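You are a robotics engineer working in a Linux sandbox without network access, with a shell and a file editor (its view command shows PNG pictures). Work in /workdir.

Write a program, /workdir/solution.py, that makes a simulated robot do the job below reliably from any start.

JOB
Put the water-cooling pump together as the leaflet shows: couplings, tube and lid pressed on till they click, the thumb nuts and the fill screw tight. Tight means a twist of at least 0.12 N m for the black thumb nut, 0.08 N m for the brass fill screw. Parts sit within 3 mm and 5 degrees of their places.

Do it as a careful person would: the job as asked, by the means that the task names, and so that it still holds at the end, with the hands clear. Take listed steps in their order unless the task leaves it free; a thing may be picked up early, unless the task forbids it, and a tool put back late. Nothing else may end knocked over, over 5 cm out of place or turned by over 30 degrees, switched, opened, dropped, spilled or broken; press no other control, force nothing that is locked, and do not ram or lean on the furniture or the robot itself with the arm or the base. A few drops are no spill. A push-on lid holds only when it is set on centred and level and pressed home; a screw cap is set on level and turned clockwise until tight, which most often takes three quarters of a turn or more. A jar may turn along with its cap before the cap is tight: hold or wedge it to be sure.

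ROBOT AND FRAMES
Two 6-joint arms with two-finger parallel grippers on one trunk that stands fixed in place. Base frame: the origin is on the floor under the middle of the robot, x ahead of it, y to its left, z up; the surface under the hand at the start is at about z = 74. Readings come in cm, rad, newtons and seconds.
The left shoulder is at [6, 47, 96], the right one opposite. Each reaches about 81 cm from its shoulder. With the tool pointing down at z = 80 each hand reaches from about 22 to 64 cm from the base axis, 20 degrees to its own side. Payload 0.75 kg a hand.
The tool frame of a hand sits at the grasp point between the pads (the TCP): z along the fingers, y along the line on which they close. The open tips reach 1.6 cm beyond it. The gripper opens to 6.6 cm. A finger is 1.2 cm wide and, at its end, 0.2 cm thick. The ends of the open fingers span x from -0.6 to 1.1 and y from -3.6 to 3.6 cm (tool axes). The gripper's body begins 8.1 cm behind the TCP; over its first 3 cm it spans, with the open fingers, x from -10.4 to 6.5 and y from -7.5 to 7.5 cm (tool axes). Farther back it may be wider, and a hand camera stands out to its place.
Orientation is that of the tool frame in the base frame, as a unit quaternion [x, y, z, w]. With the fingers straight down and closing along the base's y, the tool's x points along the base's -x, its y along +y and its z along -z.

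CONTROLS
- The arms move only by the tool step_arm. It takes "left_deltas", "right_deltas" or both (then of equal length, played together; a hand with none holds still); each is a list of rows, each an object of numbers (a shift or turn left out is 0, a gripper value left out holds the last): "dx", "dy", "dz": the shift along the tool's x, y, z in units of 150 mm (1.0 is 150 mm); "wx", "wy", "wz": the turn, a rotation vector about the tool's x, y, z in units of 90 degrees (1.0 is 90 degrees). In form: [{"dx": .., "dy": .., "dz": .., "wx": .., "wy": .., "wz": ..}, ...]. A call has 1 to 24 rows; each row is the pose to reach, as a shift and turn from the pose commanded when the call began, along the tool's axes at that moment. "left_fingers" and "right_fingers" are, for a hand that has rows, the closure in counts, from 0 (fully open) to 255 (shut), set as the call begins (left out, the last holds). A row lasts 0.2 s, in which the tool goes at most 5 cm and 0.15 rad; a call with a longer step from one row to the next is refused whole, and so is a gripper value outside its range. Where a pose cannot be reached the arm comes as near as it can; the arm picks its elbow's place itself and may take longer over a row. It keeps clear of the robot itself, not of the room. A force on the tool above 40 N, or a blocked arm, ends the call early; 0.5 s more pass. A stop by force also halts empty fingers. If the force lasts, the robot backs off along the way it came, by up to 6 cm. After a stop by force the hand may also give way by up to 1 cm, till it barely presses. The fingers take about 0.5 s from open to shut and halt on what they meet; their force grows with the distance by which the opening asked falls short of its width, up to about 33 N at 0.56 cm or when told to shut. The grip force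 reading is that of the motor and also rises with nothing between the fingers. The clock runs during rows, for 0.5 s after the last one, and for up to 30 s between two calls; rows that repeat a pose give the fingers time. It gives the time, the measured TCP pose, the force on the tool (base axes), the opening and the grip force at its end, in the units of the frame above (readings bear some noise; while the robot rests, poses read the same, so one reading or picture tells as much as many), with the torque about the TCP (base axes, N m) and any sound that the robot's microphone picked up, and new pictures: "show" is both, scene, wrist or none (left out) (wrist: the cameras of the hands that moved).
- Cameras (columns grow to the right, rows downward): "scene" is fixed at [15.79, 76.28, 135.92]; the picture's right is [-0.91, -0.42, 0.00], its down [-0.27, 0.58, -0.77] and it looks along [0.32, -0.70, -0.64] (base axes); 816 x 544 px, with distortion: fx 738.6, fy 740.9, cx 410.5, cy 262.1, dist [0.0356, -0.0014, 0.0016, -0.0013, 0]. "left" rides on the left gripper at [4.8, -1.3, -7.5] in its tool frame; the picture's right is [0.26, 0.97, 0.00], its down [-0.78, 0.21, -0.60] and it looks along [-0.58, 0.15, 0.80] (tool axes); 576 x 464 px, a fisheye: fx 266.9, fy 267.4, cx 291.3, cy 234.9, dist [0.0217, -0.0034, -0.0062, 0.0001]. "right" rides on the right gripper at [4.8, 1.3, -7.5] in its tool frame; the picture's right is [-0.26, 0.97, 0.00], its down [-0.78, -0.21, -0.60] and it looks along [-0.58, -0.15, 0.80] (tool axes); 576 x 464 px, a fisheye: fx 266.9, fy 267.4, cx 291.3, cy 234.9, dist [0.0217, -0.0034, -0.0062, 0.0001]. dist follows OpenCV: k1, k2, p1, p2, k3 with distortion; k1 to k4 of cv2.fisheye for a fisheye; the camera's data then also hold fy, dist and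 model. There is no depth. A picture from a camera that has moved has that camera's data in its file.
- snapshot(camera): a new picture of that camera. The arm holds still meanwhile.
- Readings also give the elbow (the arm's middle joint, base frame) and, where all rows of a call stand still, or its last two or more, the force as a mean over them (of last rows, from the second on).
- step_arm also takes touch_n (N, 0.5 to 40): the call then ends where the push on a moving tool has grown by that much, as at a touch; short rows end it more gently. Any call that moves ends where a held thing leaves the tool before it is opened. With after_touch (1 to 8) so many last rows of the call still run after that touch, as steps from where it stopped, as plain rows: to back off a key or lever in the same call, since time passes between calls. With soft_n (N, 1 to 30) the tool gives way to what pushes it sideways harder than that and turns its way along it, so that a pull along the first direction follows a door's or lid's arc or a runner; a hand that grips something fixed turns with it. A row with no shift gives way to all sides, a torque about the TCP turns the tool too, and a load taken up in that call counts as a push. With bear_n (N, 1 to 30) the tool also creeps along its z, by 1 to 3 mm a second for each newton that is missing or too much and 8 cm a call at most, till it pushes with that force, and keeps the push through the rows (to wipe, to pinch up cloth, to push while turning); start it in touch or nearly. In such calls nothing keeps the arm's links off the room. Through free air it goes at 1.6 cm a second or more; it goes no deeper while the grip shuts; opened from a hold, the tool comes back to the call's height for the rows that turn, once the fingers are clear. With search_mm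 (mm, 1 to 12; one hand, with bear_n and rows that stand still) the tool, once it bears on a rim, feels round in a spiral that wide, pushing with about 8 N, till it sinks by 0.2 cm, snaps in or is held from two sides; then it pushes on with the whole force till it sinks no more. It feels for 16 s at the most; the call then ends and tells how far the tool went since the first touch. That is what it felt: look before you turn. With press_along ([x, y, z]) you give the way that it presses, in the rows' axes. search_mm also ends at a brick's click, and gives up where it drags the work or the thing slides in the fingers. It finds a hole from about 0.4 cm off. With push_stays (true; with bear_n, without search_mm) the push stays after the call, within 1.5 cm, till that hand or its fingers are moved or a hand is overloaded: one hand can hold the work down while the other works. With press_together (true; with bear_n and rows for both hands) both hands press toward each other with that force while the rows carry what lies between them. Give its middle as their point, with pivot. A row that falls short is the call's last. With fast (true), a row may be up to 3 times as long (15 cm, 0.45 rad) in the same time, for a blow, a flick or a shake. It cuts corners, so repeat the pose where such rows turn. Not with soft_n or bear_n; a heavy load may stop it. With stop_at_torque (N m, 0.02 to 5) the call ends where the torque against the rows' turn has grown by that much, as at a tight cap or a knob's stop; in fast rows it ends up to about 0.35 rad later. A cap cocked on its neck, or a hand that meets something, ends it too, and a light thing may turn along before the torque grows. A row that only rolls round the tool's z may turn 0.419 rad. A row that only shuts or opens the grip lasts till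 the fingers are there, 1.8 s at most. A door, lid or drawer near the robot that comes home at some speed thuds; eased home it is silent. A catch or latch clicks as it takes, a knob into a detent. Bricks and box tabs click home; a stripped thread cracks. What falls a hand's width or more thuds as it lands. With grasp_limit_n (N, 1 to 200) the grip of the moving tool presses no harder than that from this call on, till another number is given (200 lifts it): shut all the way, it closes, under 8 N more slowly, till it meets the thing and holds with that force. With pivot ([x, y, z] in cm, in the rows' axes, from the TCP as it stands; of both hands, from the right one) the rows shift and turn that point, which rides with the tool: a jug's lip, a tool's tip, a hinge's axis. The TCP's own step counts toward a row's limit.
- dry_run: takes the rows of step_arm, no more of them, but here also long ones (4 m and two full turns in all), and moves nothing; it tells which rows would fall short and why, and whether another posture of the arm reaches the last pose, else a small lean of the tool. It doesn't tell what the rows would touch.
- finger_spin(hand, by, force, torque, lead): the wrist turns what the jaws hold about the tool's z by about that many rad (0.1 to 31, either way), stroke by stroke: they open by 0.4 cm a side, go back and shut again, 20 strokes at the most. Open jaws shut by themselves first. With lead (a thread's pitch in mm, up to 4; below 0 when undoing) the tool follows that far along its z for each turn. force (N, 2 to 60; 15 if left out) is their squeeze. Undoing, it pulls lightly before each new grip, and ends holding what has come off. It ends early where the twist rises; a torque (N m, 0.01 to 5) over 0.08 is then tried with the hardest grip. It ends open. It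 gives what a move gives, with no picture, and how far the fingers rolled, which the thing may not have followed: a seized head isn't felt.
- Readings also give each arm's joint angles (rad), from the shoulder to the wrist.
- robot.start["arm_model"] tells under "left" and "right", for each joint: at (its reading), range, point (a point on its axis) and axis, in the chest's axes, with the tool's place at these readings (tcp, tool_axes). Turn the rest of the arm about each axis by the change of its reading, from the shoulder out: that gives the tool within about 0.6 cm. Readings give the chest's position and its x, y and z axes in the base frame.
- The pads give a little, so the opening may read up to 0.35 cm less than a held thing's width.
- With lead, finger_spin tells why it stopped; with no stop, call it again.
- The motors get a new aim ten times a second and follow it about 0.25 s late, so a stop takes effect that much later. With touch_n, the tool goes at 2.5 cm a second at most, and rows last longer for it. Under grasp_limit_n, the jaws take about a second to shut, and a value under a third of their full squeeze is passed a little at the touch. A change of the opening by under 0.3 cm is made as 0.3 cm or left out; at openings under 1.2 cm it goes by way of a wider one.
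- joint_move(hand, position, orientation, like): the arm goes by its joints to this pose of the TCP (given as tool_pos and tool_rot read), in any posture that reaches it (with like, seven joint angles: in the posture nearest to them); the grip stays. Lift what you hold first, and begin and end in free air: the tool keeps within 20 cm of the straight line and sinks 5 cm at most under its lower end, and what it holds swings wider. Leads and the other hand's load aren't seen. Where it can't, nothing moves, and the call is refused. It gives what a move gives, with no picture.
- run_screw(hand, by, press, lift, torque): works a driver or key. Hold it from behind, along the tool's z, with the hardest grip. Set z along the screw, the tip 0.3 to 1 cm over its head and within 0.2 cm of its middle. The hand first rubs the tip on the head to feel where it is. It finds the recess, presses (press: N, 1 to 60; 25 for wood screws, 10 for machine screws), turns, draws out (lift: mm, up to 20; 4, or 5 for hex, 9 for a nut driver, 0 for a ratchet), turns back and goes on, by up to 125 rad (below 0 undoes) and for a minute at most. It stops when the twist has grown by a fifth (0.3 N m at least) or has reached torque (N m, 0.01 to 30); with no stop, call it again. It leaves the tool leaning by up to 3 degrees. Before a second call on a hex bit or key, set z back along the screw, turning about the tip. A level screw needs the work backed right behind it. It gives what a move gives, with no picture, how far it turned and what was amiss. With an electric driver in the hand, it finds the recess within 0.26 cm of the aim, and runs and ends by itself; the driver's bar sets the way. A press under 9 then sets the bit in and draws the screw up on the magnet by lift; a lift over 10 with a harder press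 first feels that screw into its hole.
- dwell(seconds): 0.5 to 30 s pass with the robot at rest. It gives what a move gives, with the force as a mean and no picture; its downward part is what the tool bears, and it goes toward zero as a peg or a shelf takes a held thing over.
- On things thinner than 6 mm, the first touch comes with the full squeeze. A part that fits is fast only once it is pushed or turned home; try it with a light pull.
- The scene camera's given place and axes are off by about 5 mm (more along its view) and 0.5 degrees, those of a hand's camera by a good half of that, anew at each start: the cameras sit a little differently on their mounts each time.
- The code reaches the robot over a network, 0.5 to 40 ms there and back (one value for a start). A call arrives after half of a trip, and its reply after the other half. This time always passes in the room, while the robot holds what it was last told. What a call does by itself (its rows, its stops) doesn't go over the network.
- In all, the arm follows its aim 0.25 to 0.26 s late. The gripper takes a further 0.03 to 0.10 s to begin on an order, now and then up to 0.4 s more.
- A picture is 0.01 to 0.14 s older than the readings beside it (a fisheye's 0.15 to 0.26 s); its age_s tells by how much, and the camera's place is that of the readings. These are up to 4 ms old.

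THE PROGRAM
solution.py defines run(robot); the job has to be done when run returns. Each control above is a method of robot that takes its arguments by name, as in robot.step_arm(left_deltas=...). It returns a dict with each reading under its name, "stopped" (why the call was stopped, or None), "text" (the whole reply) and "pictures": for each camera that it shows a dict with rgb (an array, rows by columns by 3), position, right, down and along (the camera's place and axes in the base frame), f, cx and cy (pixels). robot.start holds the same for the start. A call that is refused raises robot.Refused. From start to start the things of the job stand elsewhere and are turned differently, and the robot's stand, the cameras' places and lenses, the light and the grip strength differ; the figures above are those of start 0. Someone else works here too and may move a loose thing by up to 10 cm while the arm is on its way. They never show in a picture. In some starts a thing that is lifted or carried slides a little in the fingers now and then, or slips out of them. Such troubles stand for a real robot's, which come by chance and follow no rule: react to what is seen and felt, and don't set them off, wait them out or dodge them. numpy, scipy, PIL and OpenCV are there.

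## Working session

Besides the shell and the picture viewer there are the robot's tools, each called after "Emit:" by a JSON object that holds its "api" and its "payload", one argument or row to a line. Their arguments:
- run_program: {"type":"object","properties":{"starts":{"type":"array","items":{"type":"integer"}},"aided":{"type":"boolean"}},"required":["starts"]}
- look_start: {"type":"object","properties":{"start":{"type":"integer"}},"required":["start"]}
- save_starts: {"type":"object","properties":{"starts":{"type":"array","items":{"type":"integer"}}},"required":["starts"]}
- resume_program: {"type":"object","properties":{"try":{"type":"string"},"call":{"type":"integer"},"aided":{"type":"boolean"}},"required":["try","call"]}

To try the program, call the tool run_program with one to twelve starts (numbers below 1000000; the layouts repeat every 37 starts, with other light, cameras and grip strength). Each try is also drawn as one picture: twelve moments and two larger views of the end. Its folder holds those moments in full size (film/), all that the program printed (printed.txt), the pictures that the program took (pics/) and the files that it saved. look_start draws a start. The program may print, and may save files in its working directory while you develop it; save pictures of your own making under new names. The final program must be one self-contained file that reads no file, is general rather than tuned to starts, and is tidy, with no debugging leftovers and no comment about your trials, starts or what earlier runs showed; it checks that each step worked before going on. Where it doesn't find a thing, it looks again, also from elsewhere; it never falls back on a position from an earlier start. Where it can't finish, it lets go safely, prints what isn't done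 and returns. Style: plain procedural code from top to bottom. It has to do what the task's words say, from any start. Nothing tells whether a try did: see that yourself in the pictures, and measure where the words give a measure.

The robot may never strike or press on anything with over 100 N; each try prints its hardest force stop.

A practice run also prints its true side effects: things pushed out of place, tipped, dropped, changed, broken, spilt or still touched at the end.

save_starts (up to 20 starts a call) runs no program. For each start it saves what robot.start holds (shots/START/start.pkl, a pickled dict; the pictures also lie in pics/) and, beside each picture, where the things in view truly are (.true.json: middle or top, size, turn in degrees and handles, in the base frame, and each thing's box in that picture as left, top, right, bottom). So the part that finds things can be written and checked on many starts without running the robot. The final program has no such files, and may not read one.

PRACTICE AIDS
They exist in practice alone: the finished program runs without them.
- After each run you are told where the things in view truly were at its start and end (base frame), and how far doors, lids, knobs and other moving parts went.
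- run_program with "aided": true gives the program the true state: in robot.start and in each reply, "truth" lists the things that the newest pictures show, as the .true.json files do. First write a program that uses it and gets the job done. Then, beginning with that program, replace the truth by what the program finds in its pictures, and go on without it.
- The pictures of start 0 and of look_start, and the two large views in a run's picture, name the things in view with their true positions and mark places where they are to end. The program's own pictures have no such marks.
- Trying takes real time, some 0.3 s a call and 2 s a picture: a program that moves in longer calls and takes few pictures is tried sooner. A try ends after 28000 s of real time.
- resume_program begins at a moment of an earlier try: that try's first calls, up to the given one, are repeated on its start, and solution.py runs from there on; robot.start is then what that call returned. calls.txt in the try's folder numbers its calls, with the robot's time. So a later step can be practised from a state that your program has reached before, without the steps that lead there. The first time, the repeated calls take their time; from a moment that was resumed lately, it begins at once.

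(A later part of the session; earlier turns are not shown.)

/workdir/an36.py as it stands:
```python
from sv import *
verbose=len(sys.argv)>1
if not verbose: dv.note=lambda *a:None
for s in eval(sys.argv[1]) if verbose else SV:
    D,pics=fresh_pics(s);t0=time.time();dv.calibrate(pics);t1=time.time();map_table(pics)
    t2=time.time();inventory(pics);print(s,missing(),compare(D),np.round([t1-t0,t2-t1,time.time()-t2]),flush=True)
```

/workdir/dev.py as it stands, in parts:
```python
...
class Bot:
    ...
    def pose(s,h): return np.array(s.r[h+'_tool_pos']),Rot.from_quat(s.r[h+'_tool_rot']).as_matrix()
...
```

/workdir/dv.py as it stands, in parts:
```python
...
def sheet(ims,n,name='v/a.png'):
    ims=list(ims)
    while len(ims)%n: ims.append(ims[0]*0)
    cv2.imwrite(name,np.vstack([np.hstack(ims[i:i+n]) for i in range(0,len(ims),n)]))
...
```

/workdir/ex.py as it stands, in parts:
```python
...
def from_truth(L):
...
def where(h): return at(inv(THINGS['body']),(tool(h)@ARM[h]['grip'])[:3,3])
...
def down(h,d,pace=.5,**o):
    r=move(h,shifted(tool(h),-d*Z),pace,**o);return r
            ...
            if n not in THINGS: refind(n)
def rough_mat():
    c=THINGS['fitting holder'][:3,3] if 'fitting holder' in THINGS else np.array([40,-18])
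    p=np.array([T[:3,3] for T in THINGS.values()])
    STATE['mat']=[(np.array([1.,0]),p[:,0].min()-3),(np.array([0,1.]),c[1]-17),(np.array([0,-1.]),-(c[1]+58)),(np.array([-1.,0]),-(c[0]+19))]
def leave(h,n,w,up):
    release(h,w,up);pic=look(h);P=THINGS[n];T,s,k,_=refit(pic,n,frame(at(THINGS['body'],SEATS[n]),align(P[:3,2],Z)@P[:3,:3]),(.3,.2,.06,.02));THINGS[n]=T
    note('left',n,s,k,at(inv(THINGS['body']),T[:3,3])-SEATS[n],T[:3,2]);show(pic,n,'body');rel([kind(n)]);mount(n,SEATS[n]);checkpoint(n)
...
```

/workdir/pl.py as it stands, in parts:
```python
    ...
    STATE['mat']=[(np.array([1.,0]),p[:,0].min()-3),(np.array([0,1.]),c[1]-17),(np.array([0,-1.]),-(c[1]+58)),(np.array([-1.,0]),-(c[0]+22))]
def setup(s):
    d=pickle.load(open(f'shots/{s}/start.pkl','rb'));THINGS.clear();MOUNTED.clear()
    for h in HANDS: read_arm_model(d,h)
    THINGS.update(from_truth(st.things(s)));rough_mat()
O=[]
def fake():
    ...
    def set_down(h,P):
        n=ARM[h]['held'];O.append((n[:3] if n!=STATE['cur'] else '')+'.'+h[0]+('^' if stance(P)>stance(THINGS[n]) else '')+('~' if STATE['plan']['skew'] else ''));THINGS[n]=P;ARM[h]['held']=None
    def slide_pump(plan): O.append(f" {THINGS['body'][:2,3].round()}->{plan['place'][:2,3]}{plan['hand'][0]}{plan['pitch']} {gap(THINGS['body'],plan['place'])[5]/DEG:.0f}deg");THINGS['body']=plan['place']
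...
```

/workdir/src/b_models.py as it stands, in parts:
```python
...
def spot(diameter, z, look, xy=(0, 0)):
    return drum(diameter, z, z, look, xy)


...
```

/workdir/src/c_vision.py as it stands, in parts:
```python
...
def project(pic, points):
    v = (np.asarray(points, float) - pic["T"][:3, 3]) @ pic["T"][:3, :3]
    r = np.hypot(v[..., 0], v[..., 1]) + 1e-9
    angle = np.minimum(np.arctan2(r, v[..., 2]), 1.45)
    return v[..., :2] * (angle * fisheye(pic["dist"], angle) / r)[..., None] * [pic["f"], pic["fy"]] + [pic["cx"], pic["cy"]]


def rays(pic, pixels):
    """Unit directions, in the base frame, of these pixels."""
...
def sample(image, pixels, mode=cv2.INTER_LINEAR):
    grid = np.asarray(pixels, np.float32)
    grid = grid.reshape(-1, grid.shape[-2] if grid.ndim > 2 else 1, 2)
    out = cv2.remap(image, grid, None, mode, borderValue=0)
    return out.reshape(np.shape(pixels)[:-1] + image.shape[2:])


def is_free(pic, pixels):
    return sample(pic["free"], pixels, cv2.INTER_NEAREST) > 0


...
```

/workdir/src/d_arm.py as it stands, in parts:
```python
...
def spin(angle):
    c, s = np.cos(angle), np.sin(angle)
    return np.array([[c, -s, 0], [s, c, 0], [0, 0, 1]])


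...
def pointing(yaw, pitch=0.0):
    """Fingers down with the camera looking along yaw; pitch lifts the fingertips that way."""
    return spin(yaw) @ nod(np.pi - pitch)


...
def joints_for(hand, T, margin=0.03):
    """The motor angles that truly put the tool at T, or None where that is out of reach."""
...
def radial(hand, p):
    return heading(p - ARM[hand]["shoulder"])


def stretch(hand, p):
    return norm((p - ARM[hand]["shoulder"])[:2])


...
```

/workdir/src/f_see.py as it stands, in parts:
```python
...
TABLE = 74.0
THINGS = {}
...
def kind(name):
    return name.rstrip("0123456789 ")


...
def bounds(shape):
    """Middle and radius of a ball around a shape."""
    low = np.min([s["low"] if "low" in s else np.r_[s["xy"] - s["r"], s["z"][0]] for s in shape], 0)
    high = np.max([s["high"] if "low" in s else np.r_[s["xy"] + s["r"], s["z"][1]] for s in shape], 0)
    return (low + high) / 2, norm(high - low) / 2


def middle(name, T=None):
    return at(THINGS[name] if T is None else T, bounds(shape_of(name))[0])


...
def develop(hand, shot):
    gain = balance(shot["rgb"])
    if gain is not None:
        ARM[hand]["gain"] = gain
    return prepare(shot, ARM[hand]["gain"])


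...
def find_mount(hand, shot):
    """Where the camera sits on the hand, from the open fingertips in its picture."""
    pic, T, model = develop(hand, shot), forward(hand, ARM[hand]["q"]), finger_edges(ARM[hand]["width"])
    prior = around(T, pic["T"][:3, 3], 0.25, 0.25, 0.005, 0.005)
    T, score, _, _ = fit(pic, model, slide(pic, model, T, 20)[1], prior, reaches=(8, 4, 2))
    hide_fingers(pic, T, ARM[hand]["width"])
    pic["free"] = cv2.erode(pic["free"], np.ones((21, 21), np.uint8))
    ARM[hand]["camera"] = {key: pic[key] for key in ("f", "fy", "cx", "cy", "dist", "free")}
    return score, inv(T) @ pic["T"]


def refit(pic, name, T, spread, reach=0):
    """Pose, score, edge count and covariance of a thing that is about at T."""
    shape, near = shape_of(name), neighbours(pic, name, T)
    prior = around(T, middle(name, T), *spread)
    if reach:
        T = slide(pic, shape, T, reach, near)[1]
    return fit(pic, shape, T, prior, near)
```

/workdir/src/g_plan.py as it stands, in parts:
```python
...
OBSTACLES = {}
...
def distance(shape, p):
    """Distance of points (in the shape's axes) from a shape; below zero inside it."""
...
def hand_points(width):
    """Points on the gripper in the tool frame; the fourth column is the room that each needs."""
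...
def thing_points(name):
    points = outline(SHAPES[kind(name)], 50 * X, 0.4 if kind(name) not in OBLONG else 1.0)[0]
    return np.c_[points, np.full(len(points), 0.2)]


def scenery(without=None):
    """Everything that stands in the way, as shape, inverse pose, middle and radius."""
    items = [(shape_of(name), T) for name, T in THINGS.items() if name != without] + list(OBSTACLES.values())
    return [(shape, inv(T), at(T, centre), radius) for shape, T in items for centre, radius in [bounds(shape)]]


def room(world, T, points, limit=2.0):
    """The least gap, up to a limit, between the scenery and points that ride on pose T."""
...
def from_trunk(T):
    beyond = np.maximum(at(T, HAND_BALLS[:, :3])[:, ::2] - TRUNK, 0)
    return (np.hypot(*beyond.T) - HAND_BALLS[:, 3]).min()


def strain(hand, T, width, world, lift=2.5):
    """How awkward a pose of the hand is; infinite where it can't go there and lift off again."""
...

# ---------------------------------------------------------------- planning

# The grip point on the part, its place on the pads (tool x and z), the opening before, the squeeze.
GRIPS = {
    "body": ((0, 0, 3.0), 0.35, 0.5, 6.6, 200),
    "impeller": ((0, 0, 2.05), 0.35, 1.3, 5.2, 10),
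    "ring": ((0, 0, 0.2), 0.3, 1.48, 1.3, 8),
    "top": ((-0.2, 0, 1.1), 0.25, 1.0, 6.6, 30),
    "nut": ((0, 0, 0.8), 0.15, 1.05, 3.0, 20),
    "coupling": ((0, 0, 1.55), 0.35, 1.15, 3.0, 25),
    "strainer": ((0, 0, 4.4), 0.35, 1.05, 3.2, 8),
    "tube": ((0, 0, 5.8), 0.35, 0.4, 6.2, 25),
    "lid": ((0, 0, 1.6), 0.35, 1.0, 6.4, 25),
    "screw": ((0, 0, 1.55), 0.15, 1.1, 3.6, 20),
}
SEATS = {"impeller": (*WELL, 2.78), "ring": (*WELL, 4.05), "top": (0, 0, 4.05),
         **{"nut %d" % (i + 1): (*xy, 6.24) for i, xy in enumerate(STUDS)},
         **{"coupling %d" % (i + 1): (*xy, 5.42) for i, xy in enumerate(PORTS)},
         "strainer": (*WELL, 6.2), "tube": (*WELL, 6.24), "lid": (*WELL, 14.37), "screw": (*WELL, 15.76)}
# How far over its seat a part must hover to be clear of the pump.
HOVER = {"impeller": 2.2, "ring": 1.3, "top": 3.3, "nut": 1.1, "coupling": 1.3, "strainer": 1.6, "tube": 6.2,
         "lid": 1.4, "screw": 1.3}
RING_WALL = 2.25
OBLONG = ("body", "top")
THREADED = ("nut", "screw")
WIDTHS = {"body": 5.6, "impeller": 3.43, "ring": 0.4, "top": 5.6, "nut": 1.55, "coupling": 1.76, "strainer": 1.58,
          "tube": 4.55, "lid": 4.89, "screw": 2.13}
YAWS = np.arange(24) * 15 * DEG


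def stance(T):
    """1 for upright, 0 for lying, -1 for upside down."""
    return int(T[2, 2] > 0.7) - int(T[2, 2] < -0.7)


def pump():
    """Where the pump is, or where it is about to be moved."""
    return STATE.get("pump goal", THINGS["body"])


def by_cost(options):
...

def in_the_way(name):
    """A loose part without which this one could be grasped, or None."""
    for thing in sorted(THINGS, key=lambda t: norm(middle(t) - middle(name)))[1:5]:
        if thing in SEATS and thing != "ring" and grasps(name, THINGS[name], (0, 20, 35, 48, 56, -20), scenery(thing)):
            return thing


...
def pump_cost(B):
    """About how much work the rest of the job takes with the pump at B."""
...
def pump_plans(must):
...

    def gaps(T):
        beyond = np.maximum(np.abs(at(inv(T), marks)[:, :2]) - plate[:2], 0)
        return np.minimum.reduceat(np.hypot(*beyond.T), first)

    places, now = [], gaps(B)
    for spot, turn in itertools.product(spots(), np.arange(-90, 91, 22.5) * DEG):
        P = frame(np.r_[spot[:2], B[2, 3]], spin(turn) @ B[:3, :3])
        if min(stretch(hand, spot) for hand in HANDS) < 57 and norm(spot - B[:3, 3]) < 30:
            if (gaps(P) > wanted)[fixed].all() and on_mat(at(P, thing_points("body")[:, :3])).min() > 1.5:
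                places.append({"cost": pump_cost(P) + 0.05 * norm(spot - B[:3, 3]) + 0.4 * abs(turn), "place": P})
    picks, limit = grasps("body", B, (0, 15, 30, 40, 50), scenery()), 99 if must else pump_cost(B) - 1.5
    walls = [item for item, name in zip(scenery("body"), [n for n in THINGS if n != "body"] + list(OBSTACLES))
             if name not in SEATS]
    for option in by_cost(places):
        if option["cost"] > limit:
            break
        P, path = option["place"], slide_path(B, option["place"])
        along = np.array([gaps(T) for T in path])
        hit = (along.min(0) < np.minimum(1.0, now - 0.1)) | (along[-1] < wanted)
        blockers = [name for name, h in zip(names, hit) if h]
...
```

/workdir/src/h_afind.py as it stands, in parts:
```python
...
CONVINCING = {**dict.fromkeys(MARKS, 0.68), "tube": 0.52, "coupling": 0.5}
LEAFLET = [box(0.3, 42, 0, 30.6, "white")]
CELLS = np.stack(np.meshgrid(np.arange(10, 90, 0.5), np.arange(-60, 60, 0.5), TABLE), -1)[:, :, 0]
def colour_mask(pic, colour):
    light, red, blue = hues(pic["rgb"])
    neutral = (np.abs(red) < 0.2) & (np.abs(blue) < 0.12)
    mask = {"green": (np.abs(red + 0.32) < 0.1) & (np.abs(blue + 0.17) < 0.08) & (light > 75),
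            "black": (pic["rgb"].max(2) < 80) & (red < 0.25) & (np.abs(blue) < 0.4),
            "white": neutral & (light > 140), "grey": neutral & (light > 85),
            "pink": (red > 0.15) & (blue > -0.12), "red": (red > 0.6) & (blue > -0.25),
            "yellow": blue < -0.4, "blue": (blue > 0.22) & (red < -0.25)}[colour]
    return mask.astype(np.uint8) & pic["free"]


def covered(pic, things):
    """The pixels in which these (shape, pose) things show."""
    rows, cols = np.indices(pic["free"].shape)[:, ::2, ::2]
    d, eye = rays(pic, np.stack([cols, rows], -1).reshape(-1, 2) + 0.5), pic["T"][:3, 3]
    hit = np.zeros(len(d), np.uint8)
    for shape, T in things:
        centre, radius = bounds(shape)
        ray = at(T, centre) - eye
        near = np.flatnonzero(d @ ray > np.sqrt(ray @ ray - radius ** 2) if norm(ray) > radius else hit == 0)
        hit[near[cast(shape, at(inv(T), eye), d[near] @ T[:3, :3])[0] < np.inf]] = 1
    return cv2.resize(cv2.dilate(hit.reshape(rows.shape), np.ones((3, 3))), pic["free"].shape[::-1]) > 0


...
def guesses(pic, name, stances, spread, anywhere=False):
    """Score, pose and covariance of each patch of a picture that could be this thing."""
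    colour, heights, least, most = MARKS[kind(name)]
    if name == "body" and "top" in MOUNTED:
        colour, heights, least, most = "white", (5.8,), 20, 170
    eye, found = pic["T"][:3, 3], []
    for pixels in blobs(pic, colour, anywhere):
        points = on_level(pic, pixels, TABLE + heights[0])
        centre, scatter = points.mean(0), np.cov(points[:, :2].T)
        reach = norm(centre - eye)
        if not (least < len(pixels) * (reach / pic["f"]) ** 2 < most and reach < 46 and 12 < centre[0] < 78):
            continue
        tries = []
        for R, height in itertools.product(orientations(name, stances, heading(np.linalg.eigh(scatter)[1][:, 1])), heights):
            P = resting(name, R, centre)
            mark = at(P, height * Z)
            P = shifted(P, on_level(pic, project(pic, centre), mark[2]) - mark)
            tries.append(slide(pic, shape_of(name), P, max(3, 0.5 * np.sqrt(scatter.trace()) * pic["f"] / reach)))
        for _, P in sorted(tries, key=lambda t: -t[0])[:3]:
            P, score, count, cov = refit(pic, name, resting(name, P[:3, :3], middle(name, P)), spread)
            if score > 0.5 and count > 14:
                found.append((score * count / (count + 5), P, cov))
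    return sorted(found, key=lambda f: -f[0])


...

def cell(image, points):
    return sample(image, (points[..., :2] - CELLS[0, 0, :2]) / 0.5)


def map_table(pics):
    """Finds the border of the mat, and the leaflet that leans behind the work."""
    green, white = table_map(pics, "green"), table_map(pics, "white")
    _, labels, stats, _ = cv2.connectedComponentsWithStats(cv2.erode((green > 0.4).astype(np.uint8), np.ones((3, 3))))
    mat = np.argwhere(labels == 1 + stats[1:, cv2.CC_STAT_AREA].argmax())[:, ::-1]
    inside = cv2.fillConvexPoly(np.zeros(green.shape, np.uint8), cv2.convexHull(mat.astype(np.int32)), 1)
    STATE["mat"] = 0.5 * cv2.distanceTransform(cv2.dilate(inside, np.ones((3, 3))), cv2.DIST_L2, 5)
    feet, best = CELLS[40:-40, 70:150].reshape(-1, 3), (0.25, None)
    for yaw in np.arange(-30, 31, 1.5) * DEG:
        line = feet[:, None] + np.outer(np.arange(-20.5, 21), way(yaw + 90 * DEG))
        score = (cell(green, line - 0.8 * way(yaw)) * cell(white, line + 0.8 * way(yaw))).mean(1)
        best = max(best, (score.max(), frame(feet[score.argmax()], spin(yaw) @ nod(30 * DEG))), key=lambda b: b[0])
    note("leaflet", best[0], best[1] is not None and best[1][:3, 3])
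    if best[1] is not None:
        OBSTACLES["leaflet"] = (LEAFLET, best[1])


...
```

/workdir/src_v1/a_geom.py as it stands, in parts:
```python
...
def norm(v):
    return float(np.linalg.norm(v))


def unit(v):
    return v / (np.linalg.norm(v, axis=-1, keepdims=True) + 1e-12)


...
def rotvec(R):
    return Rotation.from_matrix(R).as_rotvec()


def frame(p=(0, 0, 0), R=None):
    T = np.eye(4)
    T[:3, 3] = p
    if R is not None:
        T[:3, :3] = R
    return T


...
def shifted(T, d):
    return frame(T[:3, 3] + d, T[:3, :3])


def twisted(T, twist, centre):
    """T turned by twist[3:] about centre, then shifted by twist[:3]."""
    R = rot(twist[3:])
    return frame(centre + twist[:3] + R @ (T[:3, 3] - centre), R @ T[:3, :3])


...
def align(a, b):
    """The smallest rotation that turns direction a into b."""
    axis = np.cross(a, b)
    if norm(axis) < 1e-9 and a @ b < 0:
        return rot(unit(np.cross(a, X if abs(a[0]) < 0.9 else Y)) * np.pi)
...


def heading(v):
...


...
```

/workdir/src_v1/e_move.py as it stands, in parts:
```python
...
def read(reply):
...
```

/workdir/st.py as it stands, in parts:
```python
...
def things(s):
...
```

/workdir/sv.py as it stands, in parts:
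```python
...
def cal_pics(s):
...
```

```bash
cd /workdir; python3 an36.py [132,123] | grep -E "nut|coupling|^1"; cat > an39.py <<'E'
from sv import *
ims=[]
for s,pt in ((132,(18.9,-9.4)),(123,(27,-9)),(123,(38.2,24.1))):
    D,pics=cal_pics(s);n=min(THINGS,key=lambda n:norm(middle(n)[:2]-pt));T=THINGS[n];print([t for t in D['L'] if norm(np.array(t['centre'][:2])-pt)<.5])
    V=sorted([p for p in pics if is_free(p,project(p,middle(n))[None])[0]],key=lambda p:norm(middle(n)-p['T'][:3,3]))[:6]
    for p in V+[V[-1]]*(6-len(V)):
        T2,sc,k,_=refit(p,n,T,(.3,.05,.005,.03),3);c=project(p,middle(n))
        im=cv2.getRectSubPix(cv2.resize(p['rgb'][...,::-1],None,fx=4,fy=4,interpolation=cv2.INTER_CUBIC),(240,240),tuple(map(float,c*4)))
        cv2.putText(im,f"{s} {sc:.2f} {k} d{norm(middle(n)-p['T'][:3,3]):.0f}",(3,14),0,.5,(0,255,255),1);ims.append(im)
sheet(ims,6)
E
python3 an39.py
```

```text
   0 seen nut 1 0.92 [37.71  0.88 74.7 ] [ 0. -0.  1.]
   0 seen nut 1 0.91 [37.72  0.88 74.7 ] [0. 0. 1.]
   0 seen nut 1 0.91 [37.72  0.89 74.7 ] [0. 0. 1.]
   0 seen nut 1 0.91 [37.7   0.88 74.7 ] [-0.  0.  1.]
   0 seen nut 1 0.88 [24.6  32.45 74.7 ] [0. 0. 1.]
   0 seen nut 1 0.87 [24.59 32.46 74.7 ] [ 0. -0.  1.]
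   0 seen nut 1 0.87 [ 21.04 -16.87  74.7 ] [-0. -0.  1.]
   0 seen nut 1 0.87 [24.59 32.46 74.7 ] [-0. -0.  1.]
   0 seen nut 1 0.86 [ 21.06 -16.87  74.7 ] [-0. -0.  1.]
   0 seen coupling 1 0.64 [ 50.33 -22.89  74.89] [ 0.2  -0.98  0.  ]
   0 seen coupling 1 0.63 [ 37.06 -13.02  74.89] [-0.92  0.39 -0.  ]
   0 seen coupling 1 0.63 [ 50.27 -22.93  74.89] [ 0.23 -0.97 -0.  ]
   0 seen coupling 1 0.62 [ 37.04 -13.04  74.89] [-0.95  0.32  0.  ]
   0 seen coupling 1 0.62 [ 50.3  -22.92  74.89] [ 0.21 -0.98 -0.  ]
   0 seen coupling 1 0.61 [ 37.05 -13.09  74.89] [-0.91  0.41 -0.  ]
   0 seen coupling 1 0.55 [ 36.97 -13.29  74.89] [-0.98  0.18 -0.  ]
   0 seen coupling 1 0.49 [ 37.19 -13.12  74.89] [ 0.94 -0.33  0.  ]
   0 seen coupling 1 0.49 [ 50.39 -22.51  74.89] [-0.09  1.   -0.  ]
   0 seen coupling 1 0.47 [ 50.26 -22.81  74.89] [ 0.35 -0.94  0.  ]
   0 seen coupling 1 0.4 [57.59 30.76 74.89] [0.98 0.2  0.  ]
   0 seen coupling 1 0.39 [ 65.61 -10.07  74.89] [0.93 0.36 0.  ]
   0 seen coupling 1 0.38 [ 36.52 -13.1   74.89] [ 0.12 -0.99 -0.  ]
   0 seen coupling 1 0.33 [ 36.11 -13.05  74.89] [-0.43 -0.9  -0.  ]
   0 seen coupling 1 0.3 [65.74 -9.81 74.9 ] [-0.71  0.7   0.  ]
   0 seen nut 4 0.67 [ 36.25 -66.93  74.78] [-0.03  1.   -0.  ]
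   0 seen nut 4 0.67 [ 36.25 -66.93  74.78] [ 0.03 -1.    0.  ]
   0 seen nut 4 0.51 [41.48 -4.52 74.78] [ 0.73  0.69 -0.  ]
   0 seen nut 4 0.39 [41.66 -4.5  74.78] [-0.82 -0.58  0.  ]
132 ['nut 4'] (0.27, ['nut 3 7.8cm 0deg', 'leaflet [ 0.45 -1.05 -0.01]']) [14.  2. 18.]
   0 seen nut 1 0.92 [ 33.7 -26.4  74.7] [ 0. -0.  1.]
   0 seen nut 1 0.91 [ 33.68 -26.39  74.7 ] [0. 0. 1.]
   0 seen nut 1 0.91 [49.41 -3.54 74.7 ] [0. 0. 1.]
   0 seen nut 1 0.91 [ 33.69 -26.4   74.7 ] [-0.  0.  1.]
   0 seen nut 1 0.91 [ 33.69 -26.4   74.7 ] [-0. -0.  1.]
   0 seen nut 1 0.91 [49.41 -3.54 74.7 ] [ 0. -0.  1.]
   0 seen nut 1 0.9 [49.41 -3.53 74.7 ] [0. 0. 1.]
   0 seen nut 1 0.9 [ 58.51 -17.21  74.7 ] [-0.  0.  1.]
   0 seen nut 1 0.9 [ 58.5  -17.21  74.7 ] [-0. -0.  1.]
   0 seen nut 1 0.9 [55.51  0.61 74.7 ] [-0. -0.  1.]
   0 seen nut 1 0.9 [49.41 -3.54 74.7 ] [-0. -0.  1.]
   0 seen nut 1 0.9 [ 58.5  -17.21  74.7 ] [-0. -0.  1.]
   0 seen nut 1 0.89 [55.51  0.61 74.7 ] [-0. -0.  1.]
   0 seen nut 1 0.66 [30.16 20.2  74.7 ] [-0.  0.  1.]
   0 seen coupling 1 0.66 [27.54 -9.4  74.9 ] [0.54 0.84 0.  ]
   0 seen coupling 1 0.64 [27.47 -9.34 74.89] [ 0.58  0.82 -0.  ]
   0 seen coupling 1 0.63 [39.12 23.66 74.89] [1.   0.06 0.  ]
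   0 seen coupling 1 0.55 [27.35 -9.34 74.9 ] [-0.62 -0.78  0.  ]
   0 seen coupling 1 0.53 [27.27 -9.53 74.89] [-0.61 -0.79  0.  ]
   0 seen coupling 1 0.5 [39.08 23.7  74.89] [-1.   -0.08 -0.  ]
   0 seen coupling 1 0.46 [27.1  -9.03 74.89] [-1.  0.  0.]
   0 seen coupling 1 0.44 [26.89 -9.42 74.89] [-1.    0.01  0.  ]
   0 seen coupling 1 0.42 [39.08 23.62 74.89] [-0.76 -0.65  0.  ]
   0 seen coupling 1 0.36 [39.81 23.87 74.89] [-0.47 -0.88 -0.  ]
123 [] (0.21, ['coupling 2 0.1cm 91deg', 'leaflet [ 0.63  1.16 -0.01]']) [15.  2. 18.]
[{'name': 'black thumb nut', 'centre': [18.9, -9.4, 74.7], 'size': [1.6, 1.6, 1.5], 'yaw': -95.0, 'tilt': 0, 'foot_top_z': [74.0, 75.5]}]
[{'name': 'chrome hose coupling', 'centre': [27.0, -9.0, 74.9], 'size': [1.8, 1.8, 3.5], 'yaw': -33.0, 'tilt': 90, 'foot_top_z': [73.9, 75.9]}]
[{'name': 'chrome hose coupling', 'centre': [38.2, 24.1, 74.9], 'size': [1.8, 1.8, 3.5], 'yaw': 4.0, 'tilt': 90, 'foot_top_z': [74.0, 75.8]}]
```

View /workdir/v/a.png

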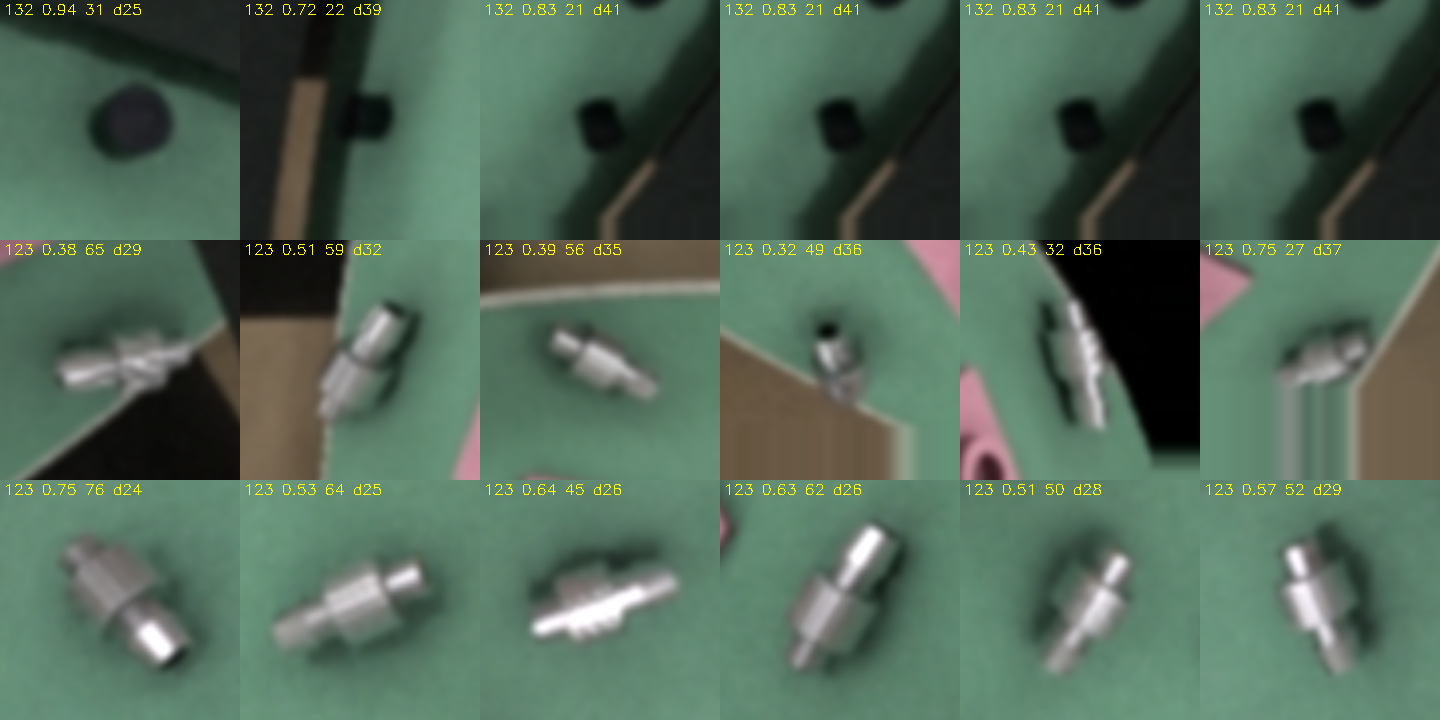

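```bash
cd /workdir
python3 - <<'E'
p='src/g_plan.py';s=open(p).read()
a=s.index('# ---------------------------------------------------------------- planning')
b=s.index('def in_the_way')
new='''# ---------------------------------------------------------------- planning

def hold(point, pad, opening, squeeze, across=None, side=0.0):
    """The grip point on a part, its place on the pads (tool x, z), the opening before, the force,
    the part's axis along which the pads have to close, and how far beside the point they do."""
    return {"point": point, "pad": pad, "opening": opening, "squeeze": squeeze, "across": across, "side": side}


MOUNTING = {
    "impeller": hold((0, 0, 2.05), (0.35, 1.3), 5.2, 12),
    "ring": hold((0, 0, 0.2), (0.3, 1.48), 1.3, 8, side=2.25),
    "top": hold((-0.2, 0, 1.1), (0.25, 1.0), 6.6, 200, Y),
    "nut": hold((0, 0, 0.8), (0.2, 1.05), 3.0, 200),
    "coupling": hold((0, 0, 2.95), (0.35, 1.05), 3.0, 200),
    "strainer": hold((0, 0, 4.4), (0.35, 1.05), 3.2, 8),
    "tube": hold((0, 0, 3.0), (0.35, 0.5), 6.2, 200),
    "lid": hold((0, 0, 1.55), (0.35, 1.05), 6.4, 200),
    "screw": hold((0, 0, 1.5), (0.2, 1.1), 3.6, 200),
}
MOVING = {
    **MOUNTING, "body": hold((0, 0, 3.0), (0.35, 0.5), 6.6, 200, Y),
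    "impeller": hold((0, 0, 1.7), (0.35, 1.0), 5.2, 15), "nut": hold((0, 0, 0.9), (0.35, 1.15), 3.0, 25),
    "coupling": hold((0, 0, 1.55), (0.35, 1.15), 3.0, 25), "tube": hold((0, 0, 5.8), (0.35, 0.4), 6.2, 25),
}
SPARE = {
    "body": [hold((x, 0, 3.0), (0.35, 0.5), 6.6, 200, Y) for x in (-5, -3, 3, 5)],
    "top": [hold((x, 0, 1.1), (0.25, 1.0), 6.6, 200, Y) for x in (-2.5, 2.5)]
    + [hold((*WELL, 2.85), (0.35, 1.2), 5.8, 200)],
    "coupling": [hold((0, 0, 1.75), (0.35, 1.1), 5.2, 20, Z)],
    "tube": [hold((0, 0, z), (0.35, 0.4), 6.2, 200) for z in (2.5, 7.5)],
}
SEATS = {"impeller": (*WELL, 2.78), "ring": (*WELL, 4.05), "top": (0, 0, 4.05),
         **{"nut %d" % (i + 1): (*xy, 6.24) for i, xy in enumerate(STUDS)},
         **{"coupling %d" % (i + 1): (*xy, 5.42) for i, xy in enumerate(PORTS)},
         "strainer": (*WELL, 6.2), "tube": (*WELL, 6.23), "lid": (*WELL, 14.4), "screw": (*WELL, 15.76)}
# How far over its seat a part must hover to be clear of the pump.
HOVER = {"impeller": 2.2, "ring": 1.3, "top": 3.3, "nut": 1.1, "coupling": 1.3, "strainer": 1.6, "tube": 6.2,
         "lid": 1.4, "screw": 1.3}
OBLONG = ("body", "top")
THREADED = ("nut", "screw")
YAWS = np.arange(24) * 15 * DEG
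FAILED = []


def stance(T):
    """1 for upright, 0 for lying, -1 for upside down."""
    return int(T[2, 2] > 0.7) - int(T[2, 2] < -0.7)


def pump():
    """Where the pump is, or where it is about to be moved."""
    return STATE.get("pump goal", THINGS["body"])


def by_cost(options):
    return sorted(options, key=lambda option: option["cost"])


def closing_headings(P, across):
    """The level directions along which the pads can close on a thing at P; None if any will do."""
    if across is None and stance(P):
        return None
    line = np.cross(Z, P[:3, 2]) if across is None else P[:3, :3] @ across
    return [heading(line), heading(-line)] if abs(line[2]) < 0.4 else []


def grasps(name, P, holds, pitches, world, hands=HANDS, skews=(0,)):
    """The ways to take a thing that rests at P, the best first."""
    found = []
    for grip in holds:
        (x, z), lines = grip["pad"], closing_headings(P, grip["across"])
        yaws = [(yaw, 0) for yaw in YAWS] if lines is None else [
            (line + (90 + skew) * DEG, skew) for line in lines for skew in skews]
        for hand, pitch, (yaw, skew), y in itertools.product(hands, pitches, yaws, {grip["side"], -grip["side"]}):
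            R, centre = pointing(yaw, pitch * DEG), at(P, grip["point"])
            centre[2] = max(centre[2], TABLE + 1.68 - z, TABLE + 0.8 * bool(pitch))
            T, opening = frame(centre - R @ [0.35 if pitch else x, y, z], R), min(6.6, grip["opening"] + abs(skew) / 30)
            cost = strain(hand, T, opening, world) + abs(pitch) / 30 + abs(skew) / 15 + 0.4 * (grip is not holds[0])
            if cost < np.inf:
                cost += 2 * sum(h == hand and norm(gap(U, T) * [1, 1, 1, 3, 3, 3]) < 1.5 for h, U in FAILED)
                found.append({"cost": cost, "hand": hand, "tool": T, "pitch": pitch, "skew": skew, "hold": grip,
                              "opening": opening, "grip": squared(inv(T) @ P, grip), "place": None})
    return by_cost(found)


def squared(pose, grip):
    """The pose in the tool frame that a thing takes when the pads close on it."""
    point = at(pose, grip["point"])
    if grip["side"]:
        return shifted(pose, (np.sign(point[1]) * (grip["side"] - 0.02) - point[1]) * Y)
    axis = pose[:3, 2] if grip["across"] is None else pose[:3, :3] @ grip["across"]
    turn = align(axis, unit(axis * ([1, 0, 1] if grip["across"] is None else Y)))
    return twisted(pose, np.r_[-point[1] * Y, rotvec(turn)], point)


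def girth(name, pose, opening):
    """The opening at which the pads meet a thing that has this pose in the tool frame."""
    widths = np.arange(opening, 0, -0.05)
    pads = np.stack(np.meshgrid((0, 0.2, 0.35, 0.5, 0.7), widths / 2, (0.6, 1.0, 1.3, 1.55)), -1)
    touch = distance(SHAPES[kind(name)], at(inv(pose), pads.reshape(-1, 3))).reshape(len(widths), -1).min(1) < 0
    return widths[touch.argmax()]


def seat_hands(name, B, far=59.0):
    """The hands that can hold a part upright over its seat."""
    seat, grip, arm = at(B, SEATS[name]), MOUNTING[kind(name)], ARM["left"]
    wrist = seat[2] + grip["point"][2] + grip["pad"][1] + HOVER[kind(name)] + 1.5 + arm["links"][2] - arm["shoulder"][2]
    return [hand for hand in HANDS if 24 < stretch(hand, seat) < np.sqrt(far ** 2 - wrist ** 2) and seat[0] > 25]


def seat_poses(name, hand, grip, world):
    """The poses of a part on its seat in which this hand can hold it, the best first."""
    B, part, found = pump(), kind(name), []
    seat, opening = at(B, SEATS[name]), MOUNTING[part]["opening"]
    for turn in (0,) if part == "top" else YAWS:
        P = frame(seat, B[:3, :3] @ spin(turn))
        T = shifted(P @ inv(grip), (1.3 if part == "ring" else 0.2) * Z)
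        if part in THREADED and (room(world, T, hand_points(opening)) < 0 or from_trunk(T) < 0):
            return []
        cost = strain(hand, T, opening, world, HOVER[part] + 1.3)
        if cost < np.inf:
            cost += 0.5 * unit(B[:2, 3] - seat[:2]) @ T[:2, 0]
            found.append({"cost": cost + 0.6 * joints_for(hand, T)[5] * (part in THREADED), "pose": P})
    return by_cost(found)


def mounting_plans(name, P, world, seated):
    """The grasps that take an upright part straight to its seat. The dict seated remembers the seat's costs."""
    plans = []
    pitches, hands = ((0, 20, 35), HANDS) if name == "top" else ((0,), seat_hands(name, pump()))
    for grasp in grasps(name, P, [MOUNTING[kind(name)]], pitches, world, hands) if stance(P) == 1 else ():
        grip = grasp["grip"]
        key = (grasp["hand"], round(grip[1, 3]), grasp["pitch"], name == "top" and grip[0, 0] > 0)
        if key not in seated:
            seated[key] = seat_poses(name, grasp["hand"], grip, scenery(name))
        if seated[key]:
            plans.append({**grasp, "cost": grasp["cost"] + seated[key][0]["cost"]})
    return by_cost(plans)


def resting(name, R, spot, level=TABLE):
    """The pose of a thing that rests on a level surface with its middle over a spot."""
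    P = frame((0, 0, 0), R)
    low = at(P, thing_points(name)[:, :3])[:, 2].min()
    return frame(np.r_[(spot - middle(name, P))[:2], level - low], R)


def spots():
    grid = np.array([(x, y, TABLE) for x in range(25, 60, 2) for y in range(-44, 46, 2)], float)
    return grid[on_mat(grid) > 4]


def tipping_grasps(name, P, world):
    """The grasps after which a quarter turn of the wrist brings the part nearer to upright."""
    found = grasps(name, P, [MOVING[kind(name)]], (48, 52, 56, -34, -38, -42), world)
    return [g for g in found if stance(P) or g["tool"][:2, 2] @ P[:2, 2] < 0]


def progress(name, P, world, seated):
    """3: ready to be mounted, 2: upright, 1: can be stood up, 0: none of these."""
    if stance(P) == 1:
        return 3 if mounting_plans(name, P, world, seated) else 2
    return int(stance(P) == 0 and bool(tipping_grasps(name, P, world)))


def placing(name, grasp, turn, spot, wanted, world, seated):
    """The grasp with a pose on this spot that gets the part as far as wanted, or None."""
    hand, pitch, grip, points, tried = grasp["hand"], grasp["pitch"], grasp["grip"], thing_points(name), 0
    for yaw in radial(hand, spot) + np.array([0, 30, -30, 60, -60, 90, -90, 120, -120, 150, -150, 180]) * DEG:
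        R = pointing(yaw, (pitch - turn * np.sign(pitch)) * DEG)
        if joints_for(hand, frame(spot + 2 * Z, R)) is None:
            continue
        R = R @ grip[:3, :3]
        P = resting(name, align(R[:, 2], np.sign(R[2, 2]) * Z if stance(R) else unit(R[:, 2] * [1, 1, 0])) @ R, spot)
        if (strain(hand, P @ inv(grip), grasp["hold"]["opening"], world) < 3.5 and room(world, P, points) > 1.2
                and on_mat(at(P, points[:, :3])).min() > 1):
            if progress(name, P, world, seated) >= wanted:
                return {**grasp, "place": P}
            tried += 1
            if stance(P) == 1 and name != "top" or tried > 5:
                return None


def placings(name, options, turn, wanted, keep_off=()):
    """The best few ways to put a part down after one of these grasps and a turn of the wrist."""
    picks = list({(g["hand"], g["pitch"], id(g["hold"])): g for g in options[::-1]}.values())
    places, world, seated = spots(), scenery(name) + list(keep_off), {}
    free = np.min([distance(shape, at(back, places + z * Z)) for shape, back, _, _ in world for z in (0.3, 2)], 0)
    free = np.minimum(free - 0.5 * bounds(SHAPES[kind(name)])[1], 8)
    away = np.linalg.norm(places - middle(name), axis=1)
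    takers = (seat_hands(name, pump()) if wanted > 1 else ()) or HANDS
    awkward = np.array([min(abs(stretch(hand, s) - 44) for hand in takers) for s in places])
    cost = 6 / np.maximum(free, 0.1) + 0.06 * awkward + 0.02 * away
    usable = (free > 1.5) & (awkward < (13.5 if wanted == 3 else 30)) & (away > (0 if turn else 6))
    tries = by_cost({"cost": cost[i] + g["cost"], "spot": places[i], "grasp": g} for i in np.flatnonzero(usable) for g in picks
                    if stretch(g["hand"], places[i]) < 60 + 0.3 * max(0, g["pitch"] - turn * np.sign(g["pitch"])))
    plans = (placing(name, t["grasp"], turn, t["spot"], wanted, world, seated) for t in tries[:500])
    return itertools.islice(filter(None, plans), 3)


def relay_plans(name, keep_off=()):
    """Ways to put a part down elsewhere, nearer to being mounted where that can be."""
    P, world, holds = THINGS[name], scenery(), [MOVING[kind(name)]] + SPARE.get(kind(name), [])
    level = grasps(name, P, holds[:1], (0, 20, 35, 48, 56, -20), world) or grasps(
        name, P, holds, (0, 20, 35, 48, 56, 64, -20, -35), world, HANDS, (0, 15, -15, 30, -30, 42, -42))
    tipping = [] if stance(P) == 1 else tipping_grasps(name, P, world)
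    stages = {1: [(level, 0, 3), (level, 0, 2)], 0: [(tipping, 90, 3), (tipping, 90, 2), (level, 0, 1), (level, 0, 0)],
              -1: [(tipping, 90, 1), (level, 0, 0)]}[stance(P)]
    for stage in stages:
        yield from placings(name, *stage, keep_off)


'''
s=s[:a]+new+s[b:]
s=s.replace('''        if thing in SEATS and thing != "ring" and grasps(name, THINGS[name], (0, 20, 35, 48, 56, -20), scenery(thing)):
''','''        if thing in SEATS and thing != "ring" and grasps(
                name, THINGS[name], [MOVING[kind(name)]], (0, 20, 35, 48, 56, -20), scenery(thing)):
''')
s=s.replace('''    picks, limit = grasps("body", B, (0, 15, 30, 40, 50), scenery()), 99 if must else pump_cost(B) - 1.5
''','''    picks = grasps("body", B, [MOVING["body"]] + SPARE["body"], (0, 15, 30, 40, 50), scenery())
    limit = 99 if must else pump_cost(B) - 1.5
''')
s=s.replace('''and norm(spot - B[:3, 3]) < 30:''','''and 4 * must < norm(spot - B[:3, 3]) < 30:''')
open(p,'w').write(s)

p='src/h_afind.py';s=open(p).read()
s=s.replace('''            "black": (pic["rgb"].max(2) < 80) & (red < 0.25) & (np.abs(blue) < 0.4),''','''            "black": (pic["rgb"].max(2) < np.where(red + blue < -0.38, 36, 80)) & (red < 0.25) & (np.abs(blue) < 0.4),''')
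s=s.replace('''def cell(image, points):
    return sample(image, (points[..., :2] - CELLS[0, 0, :2]) / 0.5)
''','''def cell(image, points):
    return sample(image, np.clip((points[..., :2] - CELLS[0, 0, :2]) / 0.5, 0, np.array(image.shape[::-1]) - 1))


def on_mat(points):
    """How far these points are inside the mat's border."""
    return cell(STATE["mat"], points)
''')
s=s.replace('''    STATE["mat"] = 0.5 * cv2.distanceTransform(cv2.dilate(inside, np.ones((3, 3))), cv2.DIST_L2, 5)
''','''    depth, beyond = (cv2.distanceTransform(mask, cv2.DIST_L2, 5) for mask in (inside, 1 - inside))
    STATE["mat"] = 0.5 * (depth - beyond + 1)
''')
s=s.replace('''        if not (least < len(pixels) * (reach / pic["f"]) ** 2 < most and reach < 46 and 12 < centre[0] < 78):
            continue
''','''        beside = "mat" in STATE and on_mat(centre[None])[0] < -9
        if beside or not (least < len(pixels) * (reach / pic["f"]) ** 2 < most and reach < 46 and 12 < centre[0] < 78):
            continue
''')
s=s.replace("box(0.3, 42, 0, 30.6","box(0.3, 44, 0, 30.6")
s=s.replace('''    rows, cols = np.indices(pic["free"].shape)[:, ::2, ::2]
    d, eye = rays(pic, np.stack([cols, rows], -1).reshape(-1, 2) + 0.5), pic["T"][:3, 3]
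''','''    grid, eye = ARM[pic["hand"]]["camera"]["rays"], pic["T"][:3, 3]
    d = grid.reshape(-1, 3) @ pic["T"][:3, :3].T
''').replace("hit.reshape(rows.shape)","hit.reshape(grid.shape[:2])")
open(p,'w').write(s)
p='src/f_see.py';s=open(p).read()
s=s.replace('''    return score, inv(T) @ pic["T"]''','''    coarse = np.indices(pic["free"].shape)[::-1, ::2, ::2].transpose(1, 2, 0) + 0.5
    ARM[hand]["camera"]["rays"] = rays({**pic, "T": frame()}, coarse)
    return score, inv(T) @ pic["T"]''')
open(p,'w').write(s)
p='pl.py';s=open(p).read()
a=s.index('def rough_mat');b=s.index('def setup')
s=s[:a]+s[b:]
s=s.replace("THINGS.update(from_truth(st.things(s)));rough_mat()","L=st.things(s);THINGS.update(from_truth(L));rough_mat(L)")
s=s.replace("('~' if STATE['plan']['skew'] else '')","('~' if STATE['plan']['skew'] else '')+('*' if STATE['plan']['hold'] is not MOVING[kind(n)] else '')")
open(p,'w').write(s)
p='ex.py';s=open(p).read()
a=s.index('def rough_mat');b=s.index('def leave')
s=s[:a]+'''def rough_mat(L=()):
    c=THINGS['fitting holder'][:3,3] if 'fitting holder' in THINGS else np.array([40,-18])
    p=np.array([T[:3,3] for T in THINGS.values()]);x,y=CELLS[...,0],CELLS[...,1]
    STATE['mat']=np.min([x-(p[:,0].min()-3),y-(c[1]-17),c[1]+58-y,80-x],0).astype(np.float32)
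    OBSTACLES.clear();lf=[t for t in L if t['name']=='leaflet']
    a=(lf[0]['yaw']+90)*DEG if lf else 0;foot=np.r_[lf[0]['centre'][:2],74]-9.65*way(a) if lf else np.array([max(p[:,0].max()+3,c[0]+26),c[1]+18,74])
    OBSTACLES['leaflet']=(LEAFLET,frame(foot,spin(a)@nod(30*DEG)))
'''+s[b:]
open(p,'w').write(s)
E
(python3 pl.py 'range(0,37,2)' > pl0.txt 2>&1 &  python3 pl.py 'range(1,37,2)' > pl1.txt 2>&1; wait); cat pl0.txt pl1.txt
```

```text
L0  [40.  5.]->[33.  6.]l0 0deg c4.3 [2s] iL rL tL n.rL n.lL nL nL c.r^L c.r.r^L s.rL t.r^L l.lL s.rL 5s
L2 tub.lscr.l [39.  3.]->[33.  4.]l0 -90deg c2.1 [4s] iL rL tL nL nR n.rL nL c.l^L c.l~*.l^L sR t.l^L lR sL 6s
L4 imp.rnut.rtub.l [45. -6.]->[33. -4.]r0 45deg c2.5 [5s] iR rL tL nR nR nR nR c.r^R c.r^R sR t.l^.rR lR s.lR 6s
L6  [53. 18.]->[51. 24.]l0 22deg c5.5 [3s] iL rL tL n.rL n.rL n.rL n.rL c.r^L c.r.r^L s.rL t.l^L l.rL s.rL 6s
L8 tub.r [47.  1.]->[33. -4.]l0 22deg c2.2 [3s] iR rL tL nR nR nR nR c.r.r^R c.r.r^R sR t.r^R lR sR 4s
L10  [48.  9.]->[45. 16.]l0 22deg c4.9 [3s] i.rL rL tL n.rL nL n.rL nL c.l.l^L c.l^L s.rL t.r^L l.rL s.rL 5s
L12 scr.l [47. 10.]->[41. 12.]l0 68deg c4.9 [6s] iL rL tL n.rL n.rL n.rL n.rL c.l^L c.r^L s.lL t.r^L l.rL sL 8s
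L14 cou.l^scr.r [49. -3.]->[35. -2.]r0 -22deg c2.1 [4s] iL rL tL nR nR nR nR cL c.r^R sR t.r^R lR sR 4s
L16 cou.r^tub.l [50. -0.]->[33. -4.]r15 23deg c1.5 [2s] iL rL tL nR nR nR nR c.r^R cR sR t.l^R lR sR 3s
L18  c6.1 [1s] iR r.lR t.lR n.rR nR nR nR c.r.r^R c.r.r^R sR t.l^R lR s.rR 2s
L20  c3.9 [1s] iL rL tL n.lL nL n.rL nL c.l^L c.r.l^L s.rL tFAIL l.rL sL 2s
L22 cou.l [46.  1.]->[33.  0.]l0 -23deg c2.4 [2s] iR rL tL nR nR nR nR c.l^L c.r.r^R sR t.r^R lR sR 3s
L24  c4.7 [1s] i.lL rL tL n.rL n.rL n.rL n.rL c.l.l^L c.l.l^L sL t.r^L l.rL sL 3s
L26 nut.rtub.l^ [46. -2.]->[33. -4.]r0 0deg c2.6 [2s] iL rL tL nR nR n.lR nR c.r.r^R c.l.l^R sR tL l.rR sR 3s
L28  [55. 13.]->[47. 22.]l0 22deg c5.1 [3s] iL rL tL n.rL n.rL n.lL n.rL c.r.r^L c.r.r^L s.rL t.r^L l.rL s.rL 6s
L30  [38. -7.]->[29. -4.]r0 0deg c3.3 [1s] i.lL rL tL n.rR nR nR n.rR c.r^R c.r.r^R s.lL t.r^R lR sR 3s
L32 cou.rscr.l [46.  5.]->[35.  0.]l0 0deg c3.9 [3s] iL rL tL n.rR n.rL nR n.rL c.l.r^R c.r^R sR t.l^L lL sL 5s
L34  [45.  8.]->[39. 12.]l0 0deg c4.3 [1s] iL rL tL n.rL nL n.rL nL c.r^L c.r^L s.lL t.r.r^L l.rL s.rL 3s
L36  [54. 26.]->[49. 26.]l0 0deg c2.7 [2s] iL rL tL n.rL nL nL nL c.l.l^L c.l.l^L sL t.l^L l.rL sL 4s
L1  c2.6 [1s] iL rL tL nL nL nL nL c.r^L c.r^L s.lL t.r~*.l^L l.rL sL 2s
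L3  [37. -5.]->[31. -4.]r0 -68deg c3.8 [1s] iL rL t.l*L nR nR nR nR c.r^R c.r*.r^R sR t.r^R lR sR 2s
L5  [52. 10.]->[41.  6.]l0 45deg c4.2 [2s] iL rL tL nL nL nR n.rL c.r.r^L c.r.l^L sL t.r.r^L l.rL s.rL 4s
L7  c4.9 [1s] iL rL tL n.rL n.rL n.rL nL c.r^L c.l.l^L sL t.r^L l.rL s.rL 3s
L9  c4.7 [1s] iL rL tL n.lL n.lL n.rL n.rL c.l.l^L c.r.r^L s.rL t.l.l^L l.lL sL 3s
L11  [46.  5.]->[43. 14.]l0 0deg c5.0 [2s] iL rL tL n.rL n.rL n.rL n.rL c.r.r^L c.r.r^L s.lL t.r.r^L lL s.rL 5s
L13 tub.l^ [48. 13.]->[45. 22.]l0 0deg c3.5 [7s] i.lL rL tL n.lL nL n.rL nL c.l.l^L c.r*.r^L sL tL l.rL s.lL 9s
L15 str.rscr.r [49. -2.]->[ 43. -12.]r0 -45deg c7.1 [1s] i.lR r.l.rR t.lR n.rR nR nR nR c.r.r^R c.r^R sR t.r~.r^R lR sR 3s
L17 tub.r [30. -9.]->[33. -4.]r0 0deg c2.6 [2s] iL rL tL nR nR nR nR c.r^R c.r.r^R sR t.r^R lR sR 3s
L19  [39. -3.]->[35. -4.]r0 45deg c5.7 [1s] iR rL tL nR nR nR nR c.r^R c.r^R s.lL t.r^R l.rR sR 2s
L21  c3.0 [1s] iL rL t.l*L nL nL n.rL n.rL c.r^L c.r^L sL t.l.l^L l.rL s.rL 3s
L23 nut.r [50. -7.]->[35. -2.]r0 -45deg c3.5 [2s] iR rL tL n.lR nR nR nR c.r^R c.l^.lR sR t.r.r^R lR sR 4s
L25 scr.l [52.  4.]->[39.  8.]r15 23deg c4.1 [2s] iL rL tL n.rL nR n.rL nR c.r.r^L cFAIL s.rL t.r~.r^.lL l.rL sL 4s
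L27 imp.rnut.r [43. -3.]->[33. -4.]r0 45deg c2.0 [6s] iR rL tL nR nR nR nR c.r.r^R c.l.l^R sR t.r.r^R lR sR 7s
L29  c5.3 [1s] i.lL rL tL nL n.rL n.rL n.rL c.r^L c.r.r^L s.rL t.r^L l.rL s.rL 3s
L31 nut.l [54.  0.]->[47. 18.]l15 -22deg c5.0 [4s] iL rL tL nL n.rL n.rL n.lL c.l^L c.r.r^L s.rL t.r^L l.rL s.rL 6s
L33 imp.lcou.l^ [50.  1.]->[45. 14.]l15 0deg c6.1 [4s] iL rL tL nL n.lL n.rL nL cL c.r^L s.rL t.l^L l.rL s.rL 6s
L35  [45. 10.]->[43. 14.]l0 -22deg c3.5 [3s] iL rL tL nL nL n.rL n.rL c.l.r^L c.l.l^L sL t.l~*.l^L l.rL sL 5s
```

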